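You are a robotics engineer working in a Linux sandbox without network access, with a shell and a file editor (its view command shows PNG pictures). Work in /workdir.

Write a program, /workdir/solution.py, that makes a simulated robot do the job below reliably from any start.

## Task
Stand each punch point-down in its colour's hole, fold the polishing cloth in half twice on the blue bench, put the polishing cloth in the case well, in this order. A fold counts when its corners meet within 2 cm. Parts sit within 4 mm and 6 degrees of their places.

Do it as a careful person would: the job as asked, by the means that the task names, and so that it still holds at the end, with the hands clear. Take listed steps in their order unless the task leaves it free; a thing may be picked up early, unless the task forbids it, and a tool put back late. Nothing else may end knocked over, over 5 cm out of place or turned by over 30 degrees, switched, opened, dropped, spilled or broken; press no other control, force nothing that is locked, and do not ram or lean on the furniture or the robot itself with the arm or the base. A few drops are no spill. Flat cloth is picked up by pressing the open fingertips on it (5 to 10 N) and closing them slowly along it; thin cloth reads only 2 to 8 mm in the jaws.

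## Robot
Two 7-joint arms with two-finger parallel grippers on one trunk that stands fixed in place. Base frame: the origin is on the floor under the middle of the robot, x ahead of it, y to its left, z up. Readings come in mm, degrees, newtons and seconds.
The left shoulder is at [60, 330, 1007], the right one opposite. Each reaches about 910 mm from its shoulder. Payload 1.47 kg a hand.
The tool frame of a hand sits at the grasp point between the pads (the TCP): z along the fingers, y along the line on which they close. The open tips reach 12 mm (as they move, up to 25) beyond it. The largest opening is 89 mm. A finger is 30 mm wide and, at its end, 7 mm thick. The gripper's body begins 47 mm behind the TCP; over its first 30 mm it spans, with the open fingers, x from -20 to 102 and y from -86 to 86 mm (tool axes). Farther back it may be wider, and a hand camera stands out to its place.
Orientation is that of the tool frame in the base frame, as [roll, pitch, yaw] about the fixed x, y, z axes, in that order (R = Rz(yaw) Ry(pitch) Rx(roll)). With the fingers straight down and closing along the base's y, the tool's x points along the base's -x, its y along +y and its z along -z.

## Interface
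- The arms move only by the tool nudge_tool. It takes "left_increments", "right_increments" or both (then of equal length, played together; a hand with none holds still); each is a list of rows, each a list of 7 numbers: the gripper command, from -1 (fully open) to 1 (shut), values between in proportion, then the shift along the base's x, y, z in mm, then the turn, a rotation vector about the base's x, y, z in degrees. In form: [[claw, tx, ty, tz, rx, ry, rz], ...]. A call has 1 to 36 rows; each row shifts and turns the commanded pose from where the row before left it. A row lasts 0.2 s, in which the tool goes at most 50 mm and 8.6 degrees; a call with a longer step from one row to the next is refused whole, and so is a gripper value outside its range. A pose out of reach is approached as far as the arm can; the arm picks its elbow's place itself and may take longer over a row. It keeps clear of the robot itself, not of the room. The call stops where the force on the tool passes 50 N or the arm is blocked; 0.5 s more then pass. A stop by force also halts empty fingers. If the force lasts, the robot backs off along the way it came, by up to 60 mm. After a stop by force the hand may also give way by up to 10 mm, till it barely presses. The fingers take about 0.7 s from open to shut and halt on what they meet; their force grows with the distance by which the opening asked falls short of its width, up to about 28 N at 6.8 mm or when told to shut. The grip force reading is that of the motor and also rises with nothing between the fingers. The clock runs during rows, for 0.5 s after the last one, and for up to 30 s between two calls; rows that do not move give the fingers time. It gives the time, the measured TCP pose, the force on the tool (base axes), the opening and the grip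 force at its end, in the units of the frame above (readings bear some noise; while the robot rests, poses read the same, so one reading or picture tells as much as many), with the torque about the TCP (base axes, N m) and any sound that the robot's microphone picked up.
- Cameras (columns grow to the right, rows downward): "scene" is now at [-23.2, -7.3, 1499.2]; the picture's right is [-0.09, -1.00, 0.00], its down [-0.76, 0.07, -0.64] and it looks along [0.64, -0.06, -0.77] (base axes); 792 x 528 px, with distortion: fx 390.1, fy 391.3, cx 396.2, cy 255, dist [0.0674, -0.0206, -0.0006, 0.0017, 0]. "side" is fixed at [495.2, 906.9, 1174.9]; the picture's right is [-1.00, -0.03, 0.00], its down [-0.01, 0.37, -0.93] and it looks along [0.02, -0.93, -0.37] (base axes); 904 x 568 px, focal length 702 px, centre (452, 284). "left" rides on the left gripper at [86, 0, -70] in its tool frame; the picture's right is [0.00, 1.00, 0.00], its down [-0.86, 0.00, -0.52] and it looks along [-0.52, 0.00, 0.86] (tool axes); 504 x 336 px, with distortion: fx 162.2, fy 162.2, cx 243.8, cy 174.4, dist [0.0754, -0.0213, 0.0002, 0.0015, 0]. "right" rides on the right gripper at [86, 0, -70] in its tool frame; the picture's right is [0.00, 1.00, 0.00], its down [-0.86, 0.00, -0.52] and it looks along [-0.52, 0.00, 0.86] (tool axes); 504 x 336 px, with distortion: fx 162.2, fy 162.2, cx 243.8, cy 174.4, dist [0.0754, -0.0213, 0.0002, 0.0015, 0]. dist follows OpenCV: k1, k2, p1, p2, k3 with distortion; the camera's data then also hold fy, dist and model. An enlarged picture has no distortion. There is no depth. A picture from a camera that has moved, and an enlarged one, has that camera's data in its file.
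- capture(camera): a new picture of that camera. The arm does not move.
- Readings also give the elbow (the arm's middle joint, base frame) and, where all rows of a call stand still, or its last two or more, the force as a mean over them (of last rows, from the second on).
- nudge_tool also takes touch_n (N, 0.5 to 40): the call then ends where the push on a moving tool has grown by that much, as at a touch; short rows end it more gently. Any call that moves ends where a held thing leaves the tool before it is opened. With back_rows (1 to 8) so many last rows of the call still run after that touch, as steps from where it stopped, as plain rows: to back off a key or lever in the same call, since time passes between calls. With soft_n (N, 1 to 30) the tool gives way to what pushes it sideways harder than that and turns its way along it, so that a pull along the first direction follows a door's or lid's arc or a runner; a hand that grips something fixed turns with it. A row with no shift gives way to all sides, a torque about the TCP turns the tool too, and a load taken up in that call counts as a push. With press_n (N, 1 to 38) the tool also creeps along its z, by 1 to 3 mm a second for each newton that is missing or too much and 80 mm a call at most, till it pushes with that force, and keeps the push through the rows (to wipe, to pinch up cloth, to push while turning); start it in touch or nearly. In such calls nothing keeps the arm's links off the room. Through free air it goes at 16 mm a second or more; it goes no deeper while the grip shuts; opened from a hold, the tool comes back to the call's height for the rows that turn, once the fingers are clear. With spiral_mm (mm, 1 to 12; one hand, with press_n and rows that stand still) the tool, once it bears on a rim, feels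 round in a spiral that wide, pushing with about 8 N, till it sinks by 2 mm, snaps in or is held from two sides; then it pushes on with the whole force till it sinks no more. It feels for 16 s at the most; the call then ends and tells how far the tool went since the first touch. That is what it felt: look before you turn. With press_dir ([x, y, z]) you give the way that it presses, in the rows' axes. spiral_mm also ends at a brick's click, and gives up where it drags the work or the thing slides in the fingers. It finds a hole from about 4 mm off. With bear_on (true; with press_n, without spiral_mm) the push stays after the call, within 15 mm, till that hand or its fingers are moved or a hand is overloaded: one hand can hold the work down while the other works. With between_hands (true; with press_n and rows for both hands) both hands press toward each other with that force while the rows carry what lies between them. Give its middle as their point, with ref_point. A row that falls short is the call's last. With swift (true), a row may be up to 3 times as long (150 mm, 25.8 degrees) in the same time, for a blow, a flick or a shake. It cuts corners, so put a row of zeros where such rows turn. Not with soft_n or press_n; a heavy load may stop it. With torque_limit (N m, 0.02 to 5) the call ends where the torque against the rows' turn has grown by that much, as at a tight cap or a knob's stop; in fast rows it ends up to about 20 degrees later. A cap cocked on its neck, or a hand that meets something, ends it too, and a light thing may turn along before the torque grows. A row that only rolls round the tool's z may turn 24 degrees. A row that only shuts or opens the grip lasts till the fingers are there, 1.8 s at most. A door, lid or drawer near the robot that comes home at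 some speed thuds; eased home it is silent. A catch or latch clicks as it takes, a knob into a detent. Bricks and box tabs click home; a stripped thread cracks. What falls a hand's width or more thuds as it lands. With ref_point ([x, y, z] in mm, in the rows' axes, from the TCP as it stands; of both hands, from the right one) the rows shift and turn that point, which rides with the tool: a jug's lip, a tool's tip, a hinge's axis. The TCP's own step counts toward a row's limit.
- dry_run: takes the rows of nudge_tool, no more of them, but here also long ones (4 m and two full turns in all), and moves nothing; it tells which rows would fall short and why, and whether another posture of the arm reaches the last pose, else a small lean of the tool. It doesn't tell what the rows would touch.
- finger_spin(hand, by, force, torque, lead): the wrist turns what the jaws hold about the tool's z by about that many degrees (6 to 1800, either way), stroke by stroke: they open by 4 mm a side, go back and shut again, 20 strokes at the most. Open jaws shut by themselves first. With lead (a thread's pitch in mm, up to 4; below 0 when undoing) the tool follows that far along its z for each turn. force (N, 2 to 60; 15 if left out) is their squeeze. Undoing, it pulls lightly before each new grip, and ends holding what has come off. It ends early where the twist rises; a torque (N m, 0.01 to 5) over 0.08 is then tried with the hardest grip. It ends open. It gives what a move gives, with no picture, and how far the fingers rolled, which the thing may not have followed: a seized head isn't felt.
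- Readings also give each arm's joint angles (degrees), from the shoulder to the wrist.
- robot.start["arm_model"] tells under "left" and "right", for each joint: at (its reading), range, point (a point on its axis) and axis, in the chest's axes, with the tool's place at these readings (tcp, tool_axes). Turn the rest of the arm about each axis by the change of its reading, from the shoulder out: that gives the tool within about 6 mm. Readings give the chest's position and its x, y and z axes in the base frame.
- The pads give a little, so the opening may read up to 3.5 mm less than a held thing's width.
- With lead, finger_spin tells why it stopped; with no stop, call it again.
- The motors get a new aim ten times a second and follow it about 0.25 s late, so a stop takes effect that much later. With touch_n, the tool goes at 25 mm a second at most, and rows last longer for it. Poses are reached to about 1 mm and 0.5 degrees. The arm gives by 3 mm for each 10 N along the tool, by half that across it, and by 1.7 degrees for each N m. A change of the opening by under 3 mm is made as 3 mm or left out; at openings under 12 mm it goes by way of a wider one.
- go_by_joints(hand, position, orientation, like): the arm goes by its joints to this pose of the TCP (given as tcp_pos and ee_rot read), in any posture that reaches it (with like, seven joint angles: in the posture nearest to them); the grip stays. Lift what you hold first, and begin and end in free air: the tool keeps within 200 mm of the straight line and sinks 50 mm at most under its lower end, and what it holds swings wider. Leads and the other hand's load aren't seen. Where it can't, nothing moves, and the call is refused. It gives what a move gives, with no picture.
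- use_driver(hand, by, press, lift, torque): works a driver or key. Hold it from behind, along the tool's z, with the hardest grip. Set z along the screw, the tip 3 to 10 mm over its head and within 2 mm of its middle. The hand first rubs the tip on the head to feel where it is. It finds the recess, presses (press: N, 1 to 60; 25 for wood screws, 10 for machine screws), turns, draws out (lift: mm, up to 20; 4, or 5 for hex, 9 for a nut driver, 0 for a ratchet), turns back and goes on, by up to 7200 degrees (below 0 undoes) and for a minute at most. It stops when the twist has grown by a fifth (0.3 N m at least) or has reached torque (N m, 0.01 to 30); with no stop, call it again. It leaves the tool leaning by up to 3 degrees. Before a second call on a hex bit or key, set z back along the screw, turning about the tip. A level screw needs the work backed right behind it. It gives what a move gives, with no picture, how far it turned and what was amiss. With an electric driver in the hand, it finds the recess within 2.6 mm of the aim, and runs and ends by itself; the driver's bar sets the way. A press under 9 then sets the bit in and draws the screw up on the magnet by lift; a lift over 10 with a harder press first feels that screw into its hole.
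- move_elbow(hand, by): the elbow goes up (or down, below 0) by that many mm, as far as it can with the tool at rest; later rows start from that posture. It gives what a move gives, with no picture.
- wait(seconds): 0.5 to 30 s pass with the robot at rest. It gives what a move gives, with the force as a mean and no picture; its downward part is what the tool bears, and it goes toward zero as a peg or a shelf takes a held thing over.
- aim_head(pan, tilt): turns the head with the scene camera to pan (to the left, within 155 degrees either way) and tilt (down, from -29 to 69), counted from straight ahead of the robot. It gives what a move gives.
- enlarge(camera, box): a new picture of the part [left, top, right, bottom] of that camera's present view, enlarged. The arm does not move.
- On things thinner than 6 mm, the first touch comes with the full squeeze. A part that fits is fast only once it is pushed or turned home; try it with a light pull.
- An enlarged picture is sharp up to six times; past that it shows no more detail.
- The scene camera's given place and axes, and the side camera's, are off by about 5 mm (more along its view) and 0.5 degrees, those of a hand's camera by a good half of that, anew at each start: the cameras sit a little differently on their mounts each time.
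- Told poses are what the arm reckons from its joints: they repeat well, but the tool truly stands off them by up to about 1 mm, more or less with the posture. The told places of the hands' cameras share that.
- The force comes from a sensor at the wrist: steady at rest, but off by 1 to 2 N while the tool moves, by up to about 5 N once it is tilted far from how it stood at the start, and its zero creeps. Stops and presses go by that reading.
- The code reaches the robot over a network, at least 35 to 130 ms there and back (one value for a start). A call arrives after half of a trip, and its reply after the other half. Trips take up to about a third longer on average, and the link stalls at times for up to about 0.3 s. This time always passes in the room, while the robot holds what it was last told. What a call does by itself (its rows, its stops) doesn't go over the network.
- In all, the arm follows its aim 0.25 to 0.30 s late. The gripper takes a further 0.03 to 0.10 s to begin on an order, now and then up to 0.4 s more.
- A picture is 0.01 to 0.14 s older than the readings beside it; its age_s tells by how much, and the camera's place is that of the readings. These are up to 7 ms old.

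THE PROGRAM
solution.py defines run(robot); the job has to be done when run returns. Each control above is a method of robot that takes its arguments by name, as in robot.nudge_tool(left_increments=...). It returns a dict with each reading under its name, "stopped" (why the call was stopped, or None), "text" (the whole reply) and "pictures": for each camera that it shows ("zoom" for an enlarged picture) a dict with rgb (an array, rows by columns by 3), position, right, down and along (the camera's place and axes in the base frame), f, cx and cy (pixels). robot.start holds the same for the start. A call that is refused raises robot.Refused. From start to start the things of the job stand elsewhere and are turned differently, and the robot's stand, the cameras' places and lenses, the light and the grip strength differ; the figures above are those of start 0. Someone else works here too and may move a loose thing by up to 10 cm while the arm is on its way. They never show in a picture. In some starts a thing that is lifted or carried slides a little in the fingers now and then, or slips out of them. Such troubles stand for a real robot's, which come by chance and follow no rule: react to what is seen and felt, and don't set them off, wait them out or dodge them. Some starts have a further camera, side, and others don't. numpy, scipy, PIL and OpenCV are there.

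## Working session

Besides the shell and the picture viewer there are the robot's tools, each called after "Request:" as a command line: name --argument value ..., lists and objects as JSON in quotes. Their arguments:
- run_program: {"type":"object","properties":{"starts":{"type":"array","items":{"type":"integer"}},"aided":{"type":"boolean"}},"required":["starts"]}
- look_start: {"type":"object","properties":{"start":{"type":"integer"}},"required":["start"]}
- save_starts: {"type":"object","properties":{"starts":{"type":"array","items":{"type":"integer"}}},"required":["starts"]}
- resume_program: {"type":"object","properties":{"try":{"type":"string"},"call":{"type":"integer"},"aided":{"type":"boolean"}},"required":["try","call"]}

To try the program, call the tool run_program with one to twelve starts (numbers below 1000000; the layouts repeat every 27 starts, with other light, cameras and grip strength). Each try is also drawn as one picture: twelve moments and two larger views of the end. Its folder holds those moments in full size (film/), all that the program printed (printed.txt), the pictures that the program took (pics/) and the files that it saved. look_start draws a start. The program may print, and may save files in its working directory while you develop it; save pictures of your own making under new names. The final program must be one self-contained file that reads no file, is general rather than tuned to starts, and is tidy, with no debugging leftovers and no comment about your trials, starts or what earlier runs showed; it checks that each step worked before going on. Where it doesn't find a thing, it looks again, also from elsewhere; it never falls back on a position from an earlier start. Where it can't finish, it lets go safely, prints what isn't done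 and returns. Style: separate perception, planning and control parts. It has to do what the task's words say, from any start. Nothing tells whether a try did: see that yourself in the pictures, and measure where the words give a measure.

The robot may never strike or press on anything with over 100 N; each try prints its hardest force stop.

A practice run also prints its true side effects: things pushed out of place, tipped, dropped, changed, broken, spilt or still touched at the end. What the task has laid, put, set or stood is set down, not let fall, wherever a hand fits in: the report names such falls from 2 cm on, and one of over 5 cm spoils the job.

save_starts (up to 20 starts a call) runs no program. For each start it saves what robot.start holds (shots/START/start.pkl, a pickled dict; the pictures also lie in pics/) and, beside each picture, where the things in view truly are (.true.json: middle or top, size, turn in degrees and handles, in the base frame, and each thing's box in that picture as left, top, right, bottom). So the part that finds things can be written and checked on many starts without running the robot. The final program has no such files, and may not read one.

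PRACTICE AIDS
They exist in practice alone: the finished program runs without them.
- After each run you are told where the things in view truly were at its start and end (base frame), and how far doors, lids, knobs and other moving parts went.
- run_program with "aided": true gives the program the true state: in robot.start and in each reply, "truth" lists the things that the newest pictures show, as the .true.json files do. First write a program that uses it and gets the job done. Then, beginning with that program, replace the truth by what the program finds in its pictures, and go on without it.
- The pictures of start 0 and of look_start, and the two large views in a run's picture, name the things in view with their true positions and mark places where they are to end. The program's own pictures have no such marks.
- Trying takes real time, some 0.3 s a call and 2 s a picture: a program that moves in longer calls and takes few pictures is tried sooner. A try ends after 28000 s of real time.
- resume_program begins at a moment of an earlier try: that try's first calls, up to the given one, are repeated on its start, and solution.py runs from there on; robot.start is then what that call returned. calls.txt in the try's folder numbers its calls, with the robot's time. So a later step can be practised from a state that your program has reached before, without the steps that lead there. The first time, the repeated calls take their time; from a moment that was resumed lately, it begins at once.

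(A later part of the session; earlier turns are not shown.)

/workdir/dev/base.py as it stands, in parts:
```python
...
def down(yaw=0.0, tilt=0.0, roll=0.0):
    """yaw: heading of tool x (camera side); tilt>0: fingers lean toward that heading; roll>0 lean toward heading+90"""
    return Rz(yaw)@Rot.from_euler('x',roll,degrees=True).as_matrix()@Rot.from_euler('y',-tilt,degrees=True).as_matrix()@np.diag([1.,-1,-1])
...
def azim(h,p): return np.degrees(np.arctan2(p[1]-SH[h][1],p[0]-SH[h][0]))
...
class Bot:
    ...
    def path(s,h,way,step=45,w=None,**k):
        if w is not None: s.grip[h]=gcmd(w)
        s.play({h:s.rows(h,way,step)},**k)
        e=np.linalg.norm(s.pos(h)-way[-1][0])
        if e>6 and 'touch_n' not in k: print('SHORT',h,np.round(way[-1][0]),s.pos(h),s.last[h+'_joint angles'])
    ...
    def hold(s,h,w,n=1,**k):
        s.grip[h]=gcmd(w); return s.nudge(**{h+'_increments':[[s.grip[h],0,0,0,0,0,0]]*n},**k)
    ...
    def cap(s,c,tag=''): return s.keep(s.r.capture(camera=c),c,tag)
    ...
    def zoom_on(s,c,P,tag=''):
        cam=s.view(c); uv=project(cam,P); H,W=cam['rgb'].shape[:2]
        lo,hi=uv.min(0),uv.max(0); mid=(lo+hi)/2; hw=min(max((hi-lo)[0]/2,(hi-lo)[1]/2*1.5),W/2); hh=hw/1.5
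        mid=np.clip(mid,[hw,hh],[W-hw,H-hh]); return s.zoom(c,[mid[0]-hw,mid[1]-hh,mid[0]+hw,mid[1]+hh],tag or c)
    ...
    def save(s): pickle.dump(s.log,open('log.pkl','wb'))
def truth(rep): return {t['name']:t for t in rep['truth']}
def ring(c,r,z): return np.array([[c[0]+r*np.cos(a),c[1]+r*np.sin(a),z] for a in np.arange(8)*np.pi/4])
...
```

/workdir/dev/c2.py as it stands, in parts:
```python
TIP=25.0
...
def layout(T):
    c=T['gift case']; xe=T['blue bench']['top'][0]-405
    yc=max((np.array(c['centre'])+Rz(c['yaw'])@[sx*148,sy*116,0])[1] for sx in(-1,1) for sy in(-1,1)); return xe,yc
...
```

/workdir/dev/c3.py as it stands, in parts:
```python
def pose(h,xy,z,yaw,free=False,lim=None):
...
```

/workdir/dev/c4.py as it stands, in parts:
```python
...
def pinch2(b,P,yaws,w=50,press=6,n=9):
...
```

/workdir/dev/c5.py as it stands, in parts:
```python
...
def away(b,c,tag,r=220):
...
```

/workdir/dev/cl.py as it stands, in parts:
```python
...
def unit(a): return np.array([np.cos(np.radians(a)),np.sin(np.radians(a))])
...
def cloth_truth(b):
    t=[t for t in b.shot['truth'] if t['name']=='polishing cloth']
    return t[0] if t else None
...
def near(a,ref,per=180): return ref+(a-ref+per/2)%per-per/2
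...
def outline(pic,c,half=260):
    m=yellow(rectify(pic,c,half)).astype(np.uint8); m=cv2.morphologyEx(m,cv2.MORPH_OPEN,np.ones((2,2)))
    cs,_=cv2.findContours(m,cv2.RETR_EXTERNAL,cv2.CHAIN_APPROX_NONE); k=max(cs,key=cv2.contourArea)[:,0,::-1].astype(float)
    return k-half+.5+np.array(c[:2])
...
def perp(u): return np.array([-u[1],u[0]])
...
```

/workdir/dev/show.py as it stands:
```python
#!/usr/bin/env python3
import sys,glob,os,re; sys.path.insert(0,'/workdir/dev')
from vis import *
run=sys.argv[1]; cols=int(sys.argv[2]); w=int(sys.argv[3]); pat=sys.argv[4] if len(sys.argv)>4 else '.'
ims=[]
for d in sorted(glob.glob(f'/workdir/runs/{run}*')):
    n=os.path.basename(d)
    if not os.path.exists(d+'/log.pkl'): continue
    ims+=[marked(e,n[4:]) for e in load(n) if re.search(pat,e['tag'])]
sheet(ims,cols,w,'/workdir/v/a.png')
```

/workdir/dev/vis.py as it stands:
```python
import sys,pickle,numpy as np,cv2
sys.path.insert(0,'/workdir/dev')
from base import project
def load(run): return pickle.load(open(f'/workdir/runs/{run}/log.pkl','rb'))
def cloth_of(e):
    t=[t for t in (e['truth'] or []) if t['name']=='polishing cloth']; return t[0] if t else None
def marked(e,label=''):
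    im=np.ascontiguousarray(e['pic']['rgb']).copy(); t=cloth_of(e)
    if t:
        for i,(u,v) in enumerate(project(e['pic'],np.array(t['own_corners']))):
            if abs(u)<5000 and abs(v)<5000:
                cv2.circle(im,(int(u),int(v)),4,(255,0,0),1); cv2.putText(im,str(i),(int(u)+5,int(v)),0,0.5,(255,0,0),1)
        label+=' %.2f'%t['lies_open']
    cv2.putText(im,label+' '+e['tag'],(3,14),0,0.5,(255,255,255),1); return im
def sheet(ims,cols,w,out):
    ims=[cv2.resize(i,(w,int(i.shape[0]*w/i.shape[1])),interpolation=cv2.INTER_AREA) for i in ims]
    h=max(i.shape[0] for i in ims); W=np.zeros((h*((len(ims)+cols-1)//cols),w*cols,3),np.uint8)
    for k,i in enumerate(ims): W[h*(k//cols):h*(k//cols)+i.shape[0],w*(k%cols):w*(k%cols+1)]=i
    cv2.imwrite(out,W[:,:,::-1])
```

View /workdir/v/a.png

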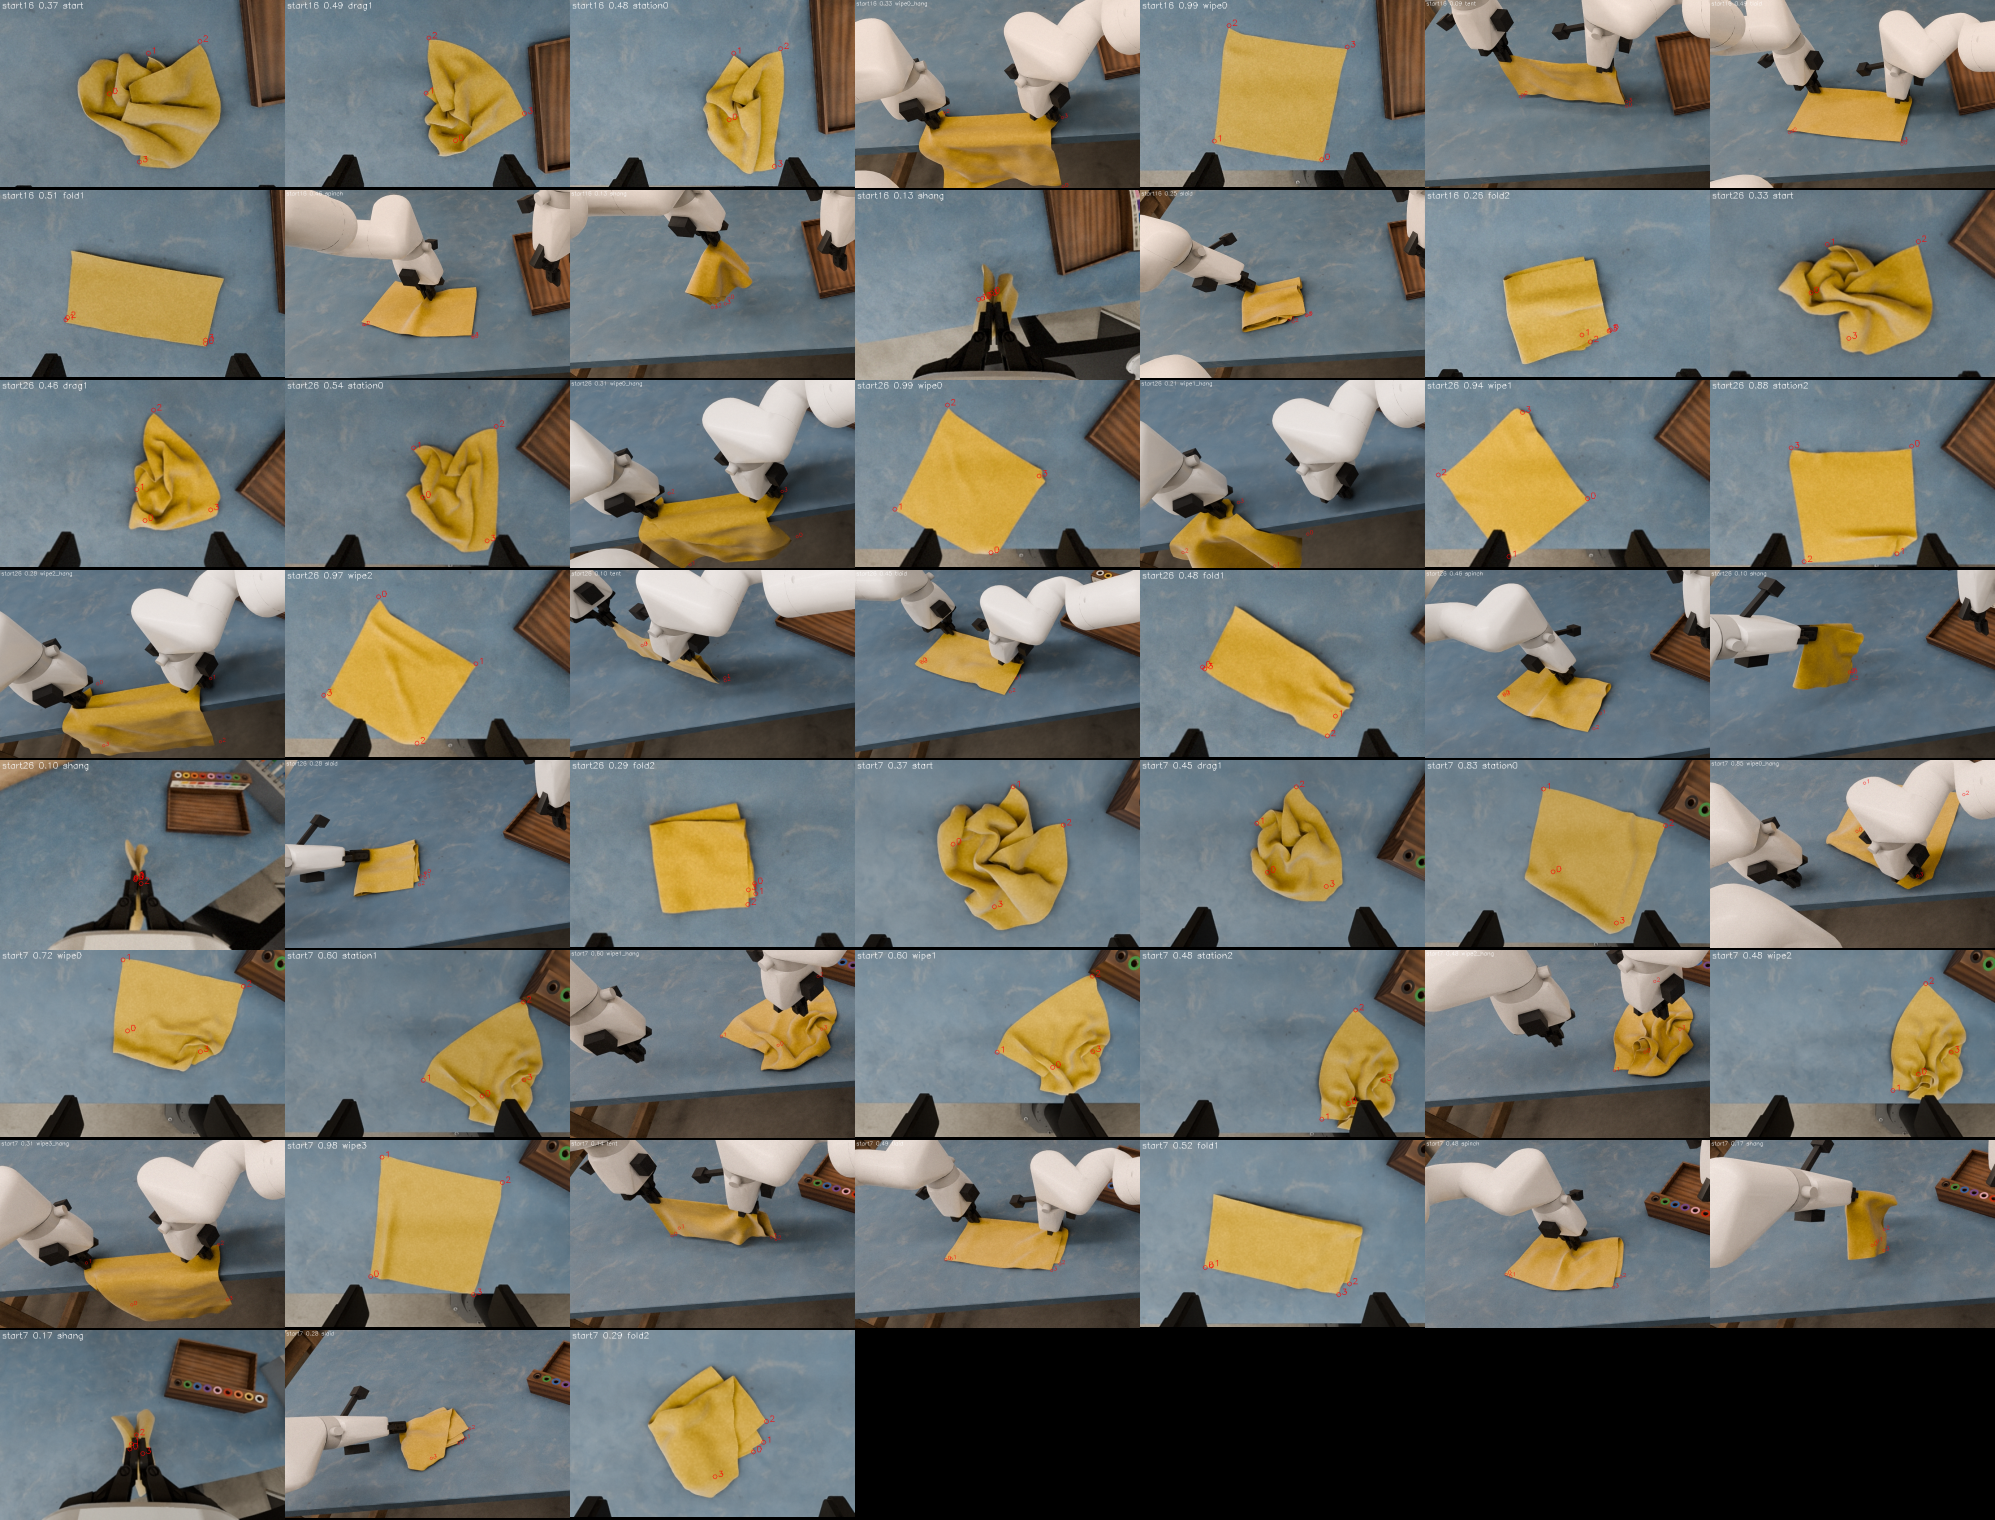

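```bash
cd /workdir; python3 dev/show.py 015 4 500 'fold1|shang|slaid|fold2'; python3 - <<'E'
import sys; sys.path.insert(0,'dev')
from vis import *
ims=[]
for r in('015_start16','015_start26','015_start7'):
    L=load(r); ims+=[marked(e,r[4:]) for e in L if e['tag'] in('fold1','slaid','fold2') or (e['tag']=='shang' and e['cam']=='zoom')]
sheet(ims,4,500,'v/a.png')
E
grep -a "wiper\|pair\|wipe" runs/015_start26/printed.txt | cut -c1-260 | sed 's/np.float64//g'
```

```text
pair [376. 200.] 138 [664. 202.] 99
wiper 0 [(250, (0.5), -7.3), (258, (1.3), -8.1), (266, (0.6), -7.5)]
wipe0_hang [[345.0, 226.0, 538.0], [313.0, 493.0, 548.0], [417.0, 471.0, 741.0], [380.0, 213.0, 740.0]]
wipe0 47.2 (89) [[300, 382, 712], [442, 633, 741], [695, 479, 741], [530, 257, 741]] 0.99 747.0
pair [318. 362.] 120 [518. 242.] 129
wiper -31 [(198, (0.0), -6.6), (206, (0.6), -6.4), (214, (-1.7), -0.9), (222, (-1.9), -0.7), (230, (-1.8), -2.0), (238, (-1.4), -0.6), (246, (-1.9), -2.6), (254, (-1.9), -1.4), (26
wipe1_hang [[359.0, 367.0, 584.0], [342.0, 510.0, 436.0], [348.0, 647.0, 616.0], [393.0, 467.0, 741.0]]
wipe1 73.4 (151) [[472, 308, 741], [296, 534, 725], [535, 690, 741], [681, 467, 741]] 0.94 753.0
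pair [360. 238.] 159 [618. 218.] 99
wiper -4 [(221, (-0.5), -3.0), (229, (-0.9), -3.5), (237, (-1.0), -2.2), (245, (0.4), -4.5), (253, (0.4), -5.9), (261, (-1.8), -1.4), (269, (-2.2), -1.3)]
wipe2_hang [[414.0, 472.0, 744.0], [388.0, 217.0, 740.0], [316.0, 249.0, 514.0], [339.0, 533.0, 558.0]]
wipe2 104.6 (240) [[693, 476, 741], [536, 237, 741], [298, 392, 714], [452, 635, 741]] 0.97 751.0
```

View /workdir/v/a.png

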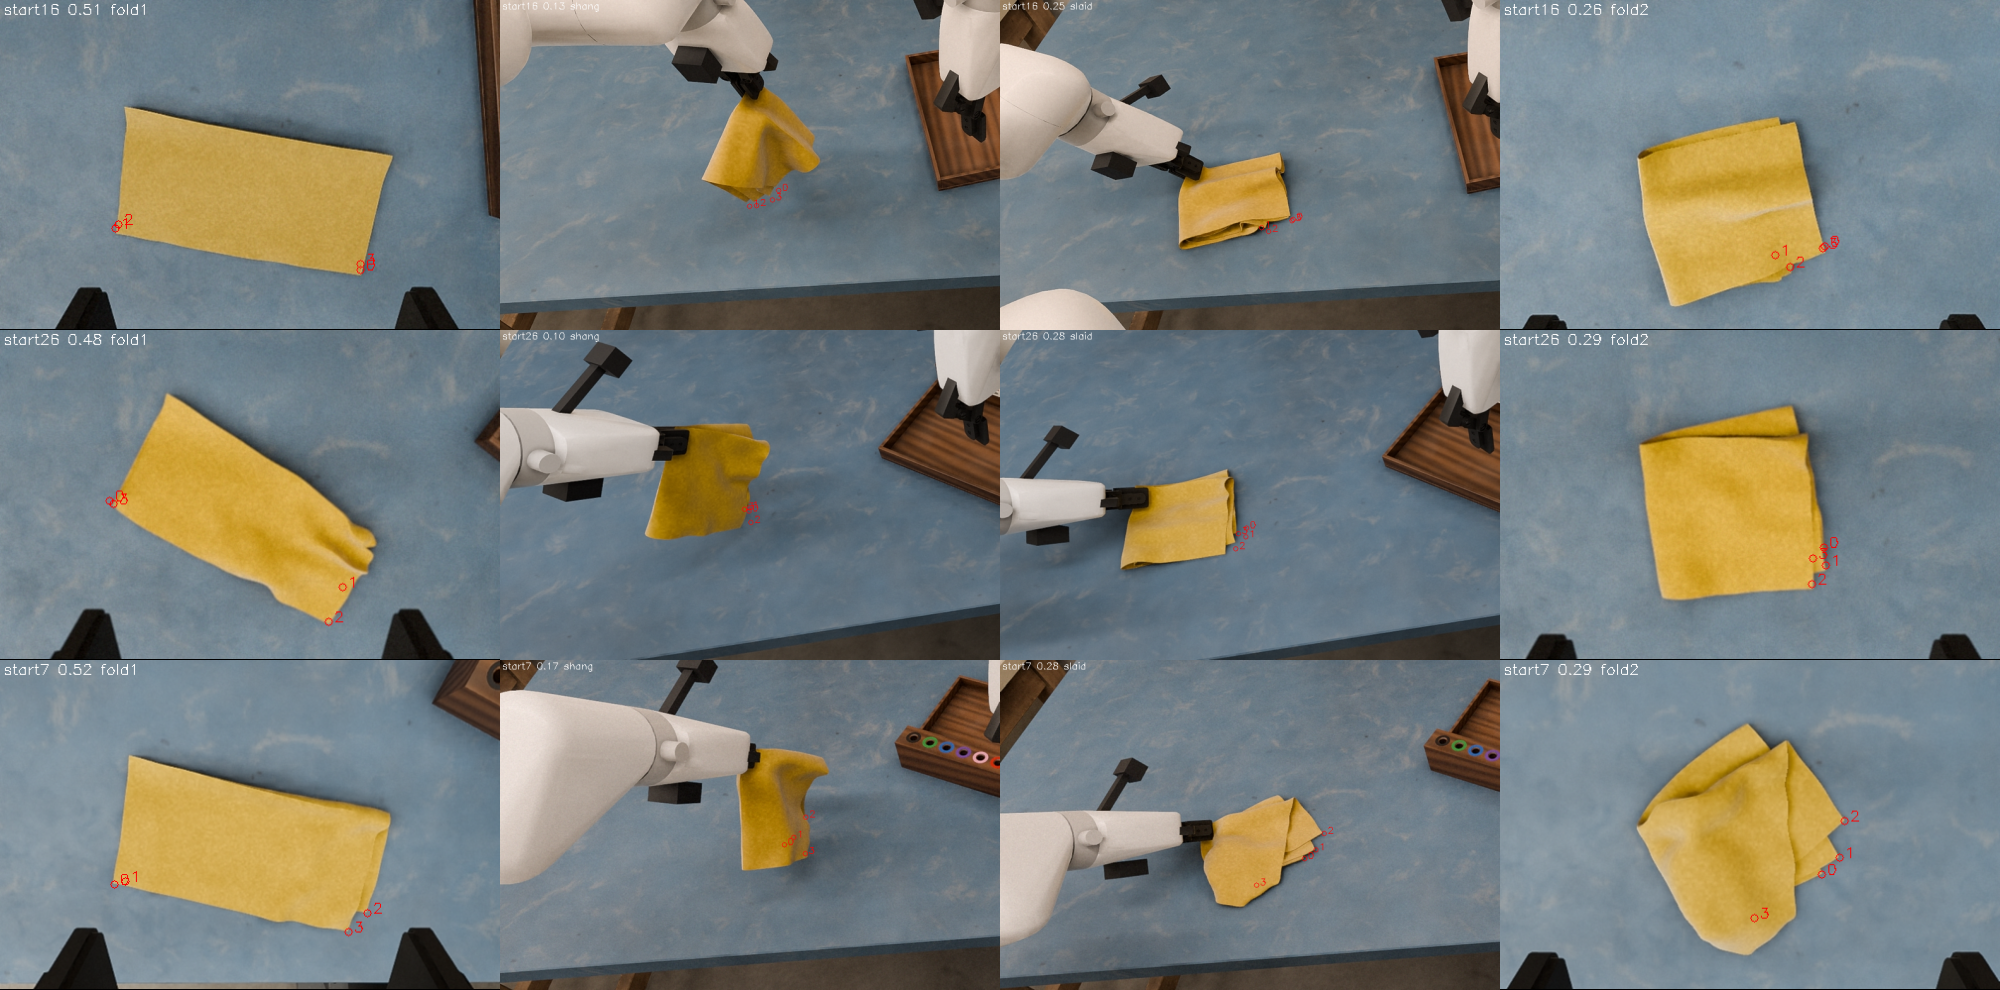

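```bash
cd /workdir; grep -n "72\.[0-9] s" runs/015_start16/calls.txt; cat > dev/c6.py <<'E'
def tp(xy,z,yaw,pt=0,roll=0):
    R=down(yaw,pt,roll); return np.array([xy[0],xy[1],Z+z])-TIP*R[:,2],R
def spreadmax(t):
    K=np.array(t['own_corners']); return max(np.linalg.norm(a-c) for a in K for c in K)
def peek(b,tag,c,r=230):
    b.zoom_on('scene',np.r_[ring(c,r,Z),ring(c,r*.6,Z+250)],tag); t=cloth_truth(b); print(tag,[[round(x) for x in k] for k in t['own_corners']],'max %.0f'%spreadmax(t))
def second(b,T,pic,t,pitch=45,end=5,mode='pivot'):
    xe,yc=layout(T)
    O=outline(pic,t['centre']); (cx,cy),(a,c),th=cv2.minAreaRect(O.astype(np.float32))
    f=near(th if a>c else th+90,90); u=unit(f); v=-perp(u); far=O[O@v>(O@v).max()-25]; m0=u*((far@u).max()+(far@u).min())/2; m0=m0+v*np.max(O[np.abs((O-m0)@u)<20]@v); yaw=f-90; m=m0-v*9
    if not pinch2(b,{'left':m},{'left':yaw},60,n=11): b.save(); return None
    y=yc+215
    b.path('left',[tp(m-v*20,100,yaw,pitch*.5),tp(m-v*40,220,yaw,pitch),tp([xe-20,y],220,90,pitch)],step=35); peek(b,'shang',[xe+50,y-50],140)
    if mode=='pivot': P=((-20,140,pitch,0),(30,105,pitch*.7,10),(75,55,pitch*.35,20),(105,25,end,25),(185,14,end,25))
    else: P=((-20,60,pitch,0),(15,30,pitch*.5,10),(60,20,end,20),(185,14,end,25))
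    b.path('left',[tp([xe+x,y],z,90,pt,r) for x,z,pt,r in P],step=22); peek(b,'slaid',[xe+110,y-60],140)
    b.hold('left',40)
    return away(b,[xe+110,y-60],'fold2',140)
def carry(b,T,pic,t,at=75,w=60):
    xe,yc=layout(T); h='right'
    O=outline(pic,t['centre']); (cx,cy),(a,c),th=cv2.minAreaRect(O.astype(np.float32)); f=near(th,0,90); v=unit(f); u=perp(v)
    m=u*((O@u).max()-at); m=m+v*(np.max(O[np.abs((O-m)@u)<35]@v)-9); yaw=f+180
    b.path('left',[([450,520,1080],down(0))],step=48)
    b.path(h,[pose(h,m,200,yaw)],step=48)
    if not pinch2(b,{h:m},{h:yaw},w,8,n=11): b.save(); return None
    peek(b,'cpinch',m,140)
    W_=T['case well']; c=np.array(W_['top'][:2]); d=near(W_['yaw'],azim(h,c)); e=unit(d)
    def P(s,z,pt):
        return tp(c+e*s,z,d,pt)
    b.path(h,[pose(h,m-v*30,90,yaw),pose(h,m-v*40,210,yaw)],step=30); peek(b,'chang',m,140)
    b.path(h,[pose(h,c*.5+m*.5,230,(yaw+d)/2),P(150,220,40),P(150,150,40)],step=40); peek(b,'cwell',c,160)
    b.path(h,[P(100,125,35),P(55,75,30),P(30,42,28),P(-70,22,25)],step=22); peek(b,'claid',c,160)
    b.hold(h,45); b.path(h,[P(-80,120,20),P(-90,260,20)],w=45); b.hold(h,89)
    b.zoom_on(h,ring(c,160,Z),'well'); t=cloth_truth(b); print('well',t['own_corners'],spreadmax(t),t['lies_open'],t['top_z']); b.save()
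E
cat > dev/e12.py <<'E'
def run(robot):
    b=Bot(robot); b.cap('scene','all'); T=truth(b.shot)
    pic=b.zoom_on('left',ring(T['polishing cloth']['centre'],190,Z),'fold1'); t=cloth_truth(b)
    r=second(b,T,pic,t)
    if r: carry(b,T,*r)
E
cat dev/base.py dev/cl.py dev/c2.py dev/c3.py dev/c4.py dev/c5.py dev/c6.py dev/e12.py > solution.py; python3 -c "import ast;ast.parse(open('solution.py').read())"
```

```text
35:35 72.0 s nudge_tool
36:36 72.0 s enlarge
```

```bash
cd /workdir; ls; ls runs; wc -l dev/*.py; cat dev/base.py
```

```text
dev
pics
runs
shots
solution.py
start0
v
003_start5
004_start5
005_start1
005_start4
005_start9
006_start0
006_start10
006_start16
006_start2
006_start20
006_start26
006_start7
006_start8
007_start16
007_start26
007_start7
008_start2
008_start25
008_start7
009_start25
010_start16
010_start2
010_start7
011_start16
011_start25
011_start7
012_start16
012_start26
012_start7
013_start7
014_start7
015_start16
015_start26
015_start7
   97 dev/base.py
   71 dev/c2.py
   80 dev/c3.py
   46 dev/c4.py
   79 dev/c5.py
   34 dev/c6.py
   94 dev/cl.py
   16 dev/e1.py
    5 dev/e10.py
    7 dev/e11.py
    5 dev/e12.py
   30 dev/e2.py
   15 dev/e3.py
   28 dev/e4.py
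   27 dev/e5.py
   15 dev/e6.py
   15 dev/e7.py
    8 dev/e8.py
    8 dev/e9.py
   13 dev/m.py
   10 dev/show.py
   19 dev/vis.py
  722 total
import numpy as np, cv2, time, pickle, json
from scipy.spatial.transform import Rotation as Rot
SH={'left':np.array([60,330,1007.]),'right':np.array([60,-330,1007.])}
def Rz(a): return Rot.from_euler('z',a,degrees=True).as_matrix()
def rot_of(rpy): return Rot.from_euler('xyz', rpy, degrees=True).as_matrix()
def down(yaw=0.0, tilt=0.0, roll=0.0):
    """yaw: heading of tool x (camera side); tilt>0: fingers lean toward that heading; roll>0 lean toward heading+90"""
    return Rz(yaw)@Rot.from_euler('x',roll,degrees=True).as_matrix()@Rot.from_euler('y',-tilt,degrees=True).as_matrix()@np.diag([1.,-1,-1])
def project(cam,P):
    P=np.atleast_2d(P)-cam['position']
    z=P@cam['along']; x=P@cam['right']/z; y=P@cam['down']/z
    if cam.get('dist') is not None:
        k1,k2,p1,p2,k3=cam['dist']; r=x*x+y*y; g=1+k1*r+k2*r*r+k3*r**3
        x,y=x*g+2*p1*x*y+p2*(r+2*x*x), y*g+p1*(r+2*y*y)+2*p2*x*y
    return np.stack([cam['f']*x+cam['cx'],cam.get('fy',cam['f'])*y+cam['cy']],-1)
def gcmd(w): return float(np.clip(1-2*w/89.0,-1,1))
def wrap(a): return (a+180)%360-180
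def azim(h,p): return np.degrees(np.arctan2(p[1]-SH[h][1],p[0]-SH[h][0]))
def heading(R):
    return np.degrees(np.arctan2(R[0,1],-R[1,1]))
class Bot:
    def __init__(s,robot):
        s.r=robot; s.cams={}; s.last=robot.start if 'left_tcp_pos' in robot.start else robot.wait(seconds=0.5)
        s.grip={h:(gcmd(s.last[h+'_gripper_width']) if s.last[h+'_gripper_width']>11 else 1.0) for h in SH}
        s.t0=time.time(); s.log=[]
    def pos(s,h): return np.array(s.last[h+'_tcp_pos'],float)
    def rot(s,h): return rot_of(s.last[h+'_ee_rot'])
    def rows(s,h,way,step=45,n=None):
        """way: list of (p,R)"""
        out=[]; p0,R0=s.pos(h),s.rot(h)
        for i,(p,R) in enumerate(way):
            p=np.array(p,float); R=R0 if R is None else R
            d=p-p0; y0=heading(R0); y1=heading(R)
            a0,a1=azim(h,p0),azim(h,p)
            dy=(a1+wrap(y1-a1))-(a0+wrap(y0-a0))
            if wrap(y0-a0)>150 and 0: pass
            rest=Rot.from_matrix((Rz(-y1)@R)@(Rz(-y0)@R0).T).as_rotvec()
            k=n[i] if n else int(max(1,np.ceil(np.linalg.norm(d)/step),np.ceil(np.hypot(dy,np.degrees(np.linalg.norm(rest)))/8)))
            prev=R0
            for j in range(1,k+1):
                Rj=Rz(y0+dy*j/k)@Rot.from_rotvec(rest*j/k).as_matrix()@Rz(-y0)@R0
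                out.append([s.grip[h],*map(float,d/k),*map(float,Rot.from_matrix(Rj@prev.T).as_rotvec(degrees=True))]); prev=Rj
            p0,R0=p,R
        return out
    def nudge(s,**k):
        s.last=s.r.nudge_tool(**k); 
        if s.last['stopped'] and 'touch_n' not in k: print('STOPPED',s.last['stopped'])
        return s.last
    def play(s,rows,**k):
        n=max(map(len,rows.values()))
        for h in rows: rows[h]=rows[h]+[[rows[h][-1][0],0,0,0,0,0,0]]*(n-len(rows[h]))
        for i in range(0,n,36):
            s.nudge(**{h+'_increments':rows[h][i:i+36] for h in rows},**k)
            if s.last['stopped']: break
        return s.last
    def path(s,h,way,step=45,w=None,**k):
        if w is not None: s.grip[h]=gcmd(w)
        s.play({h:s.rows(h,way,step)},**k)
        e=np.linalg.norm(s.pos(h)-way[-1][0])
        if e>6 and 'touch_n' not in k: print('SHORT',h,np.round(way[-1][0]),s.pos(h),s.last[h+'_joint angles'])
    def go(s,h,p,R=None,step=45,w=None,**k): return s.path(h,[(p,R)],step,w,**k)
    def both(s,L,R,step=45,**k):
        n=[max(len(s.rows(h,w[:i+1],step))-(len(s.rows(h,w[:i],step))) for h,w in(('left',L),('right',R))) for i in range(len(L))]
        s.play({'left':s.rows('left',L,n=n),'right':s.rows('right',R,n=n)},**k)
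        for h,w in(('left',L),('right',R)):
            if np.linalg.norm(s.pos(h)-w[-1][0])>6 and 'touch_n' not in k: print('SHORT',h,np.round(w[-1][0]),s.pos(h),s.last[h+'_joint angles'])
    def hold(s,h,w,n=1,**k):
        s.grip[h]=gcmd(w); return s.nudge(**{h+'_increments':[[s.grip[h],0,0,0,0,0,0]]*n},**k)
    def keep(s,r,c,tag):
        s.shot=r; p=r['pictures'][c]; s.log.append(dict(tag=tag,cam=c,pic=p,truth=r.get('truth'),state={k:v for k,v in s.last.items() if k not in('pictures','truth','text','arm_model')})); return p
    def cap(s,c,tag=''): return s.keep(s.r.capture(camera=c),c,tag)
    def zoom(s,c,box,tag=''): return s.keep(s.r.enlarge(camera=c,box=[int(b) for b in box]),'zoom',tag or c)
    def view(s,c):
        """camera model now"""
        if c not in s.cams:
            if c in s.r.start.get('pictures',{}) and 'left_tcp_pos' in s.r.start: s.cams[c]=(s.r.start['pictures'][c],s.r.start)
            else: s.cams[c]=(s.r.capture(camera=c)['pictures'][c],s.last)
        cam,st=s.cams[c]; cam=dict(cam)
        if c in SH:
            R0=rot_of(st[c+'_ee_rot']); p0=np.array(st[c+'_tcp_pos']); M=s.rot(c)@R0.T
            cam['position']=s.pos(c)+M@(cam['position']-p0)
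            for k in('right','down','along'): cam[k]=M@cam[k]
        return cam
    def zoom_on(s,c,P,tag=''):
        cam=s.view(c); uv=project(cam,P); H,W=cam['rgb'].shape[:2]
        lo,hi=uv.min(0),uv.max(0); mid=(lo+hi)/2; hw=min(max((hi-lo)[0]/2,(hi-lo)[1]/2*1.5),W/2); hh=hw/1.5
        mid=np.clip(mid,[hw,hh],[W-hw,H-hh]); return s.zoom(c,[mid[0]-hw,mid[1]-hh,mid[0]+hw,mid[1]+hh],tag or c)
    def show(s,h,tag=''):
        L=s.last; print(tag,L['time_s'],h[0],[round(x) for x in L[h+'_tcp_pos'][:2]],L[h+'_tcp_pos'][2],'F',L[h+'_contact_force'],'w',L[h+'_gripper_width'],L[h+'_finger_force'])
    def save(s): pickle.dump(s.log,open('log.pkl','wb'))
def truth(rep): return {t['name']:t for t in rep['truth']}
def ring(c,r,z): return np.array([[c[0]+r*np.cos(a),c[1]+r*np.sin(a),z] for a in np.arange(8)*np.pi/4])
READY={'left':([450,450,1100],0),'right':([450,-400,1100],0)}
def ready(b):
    for h,sg in(('left',1),('right',1)):
        p,y=READY[h]; R=down(y)
        b.last=b.r.go_by_joints(hand=h,position=p,orientation=[float(a) for a in Rot.from_matrix(R).as_euler('xyz',degrees=True)],like=[0,-10,0,100,0,90,0])
```

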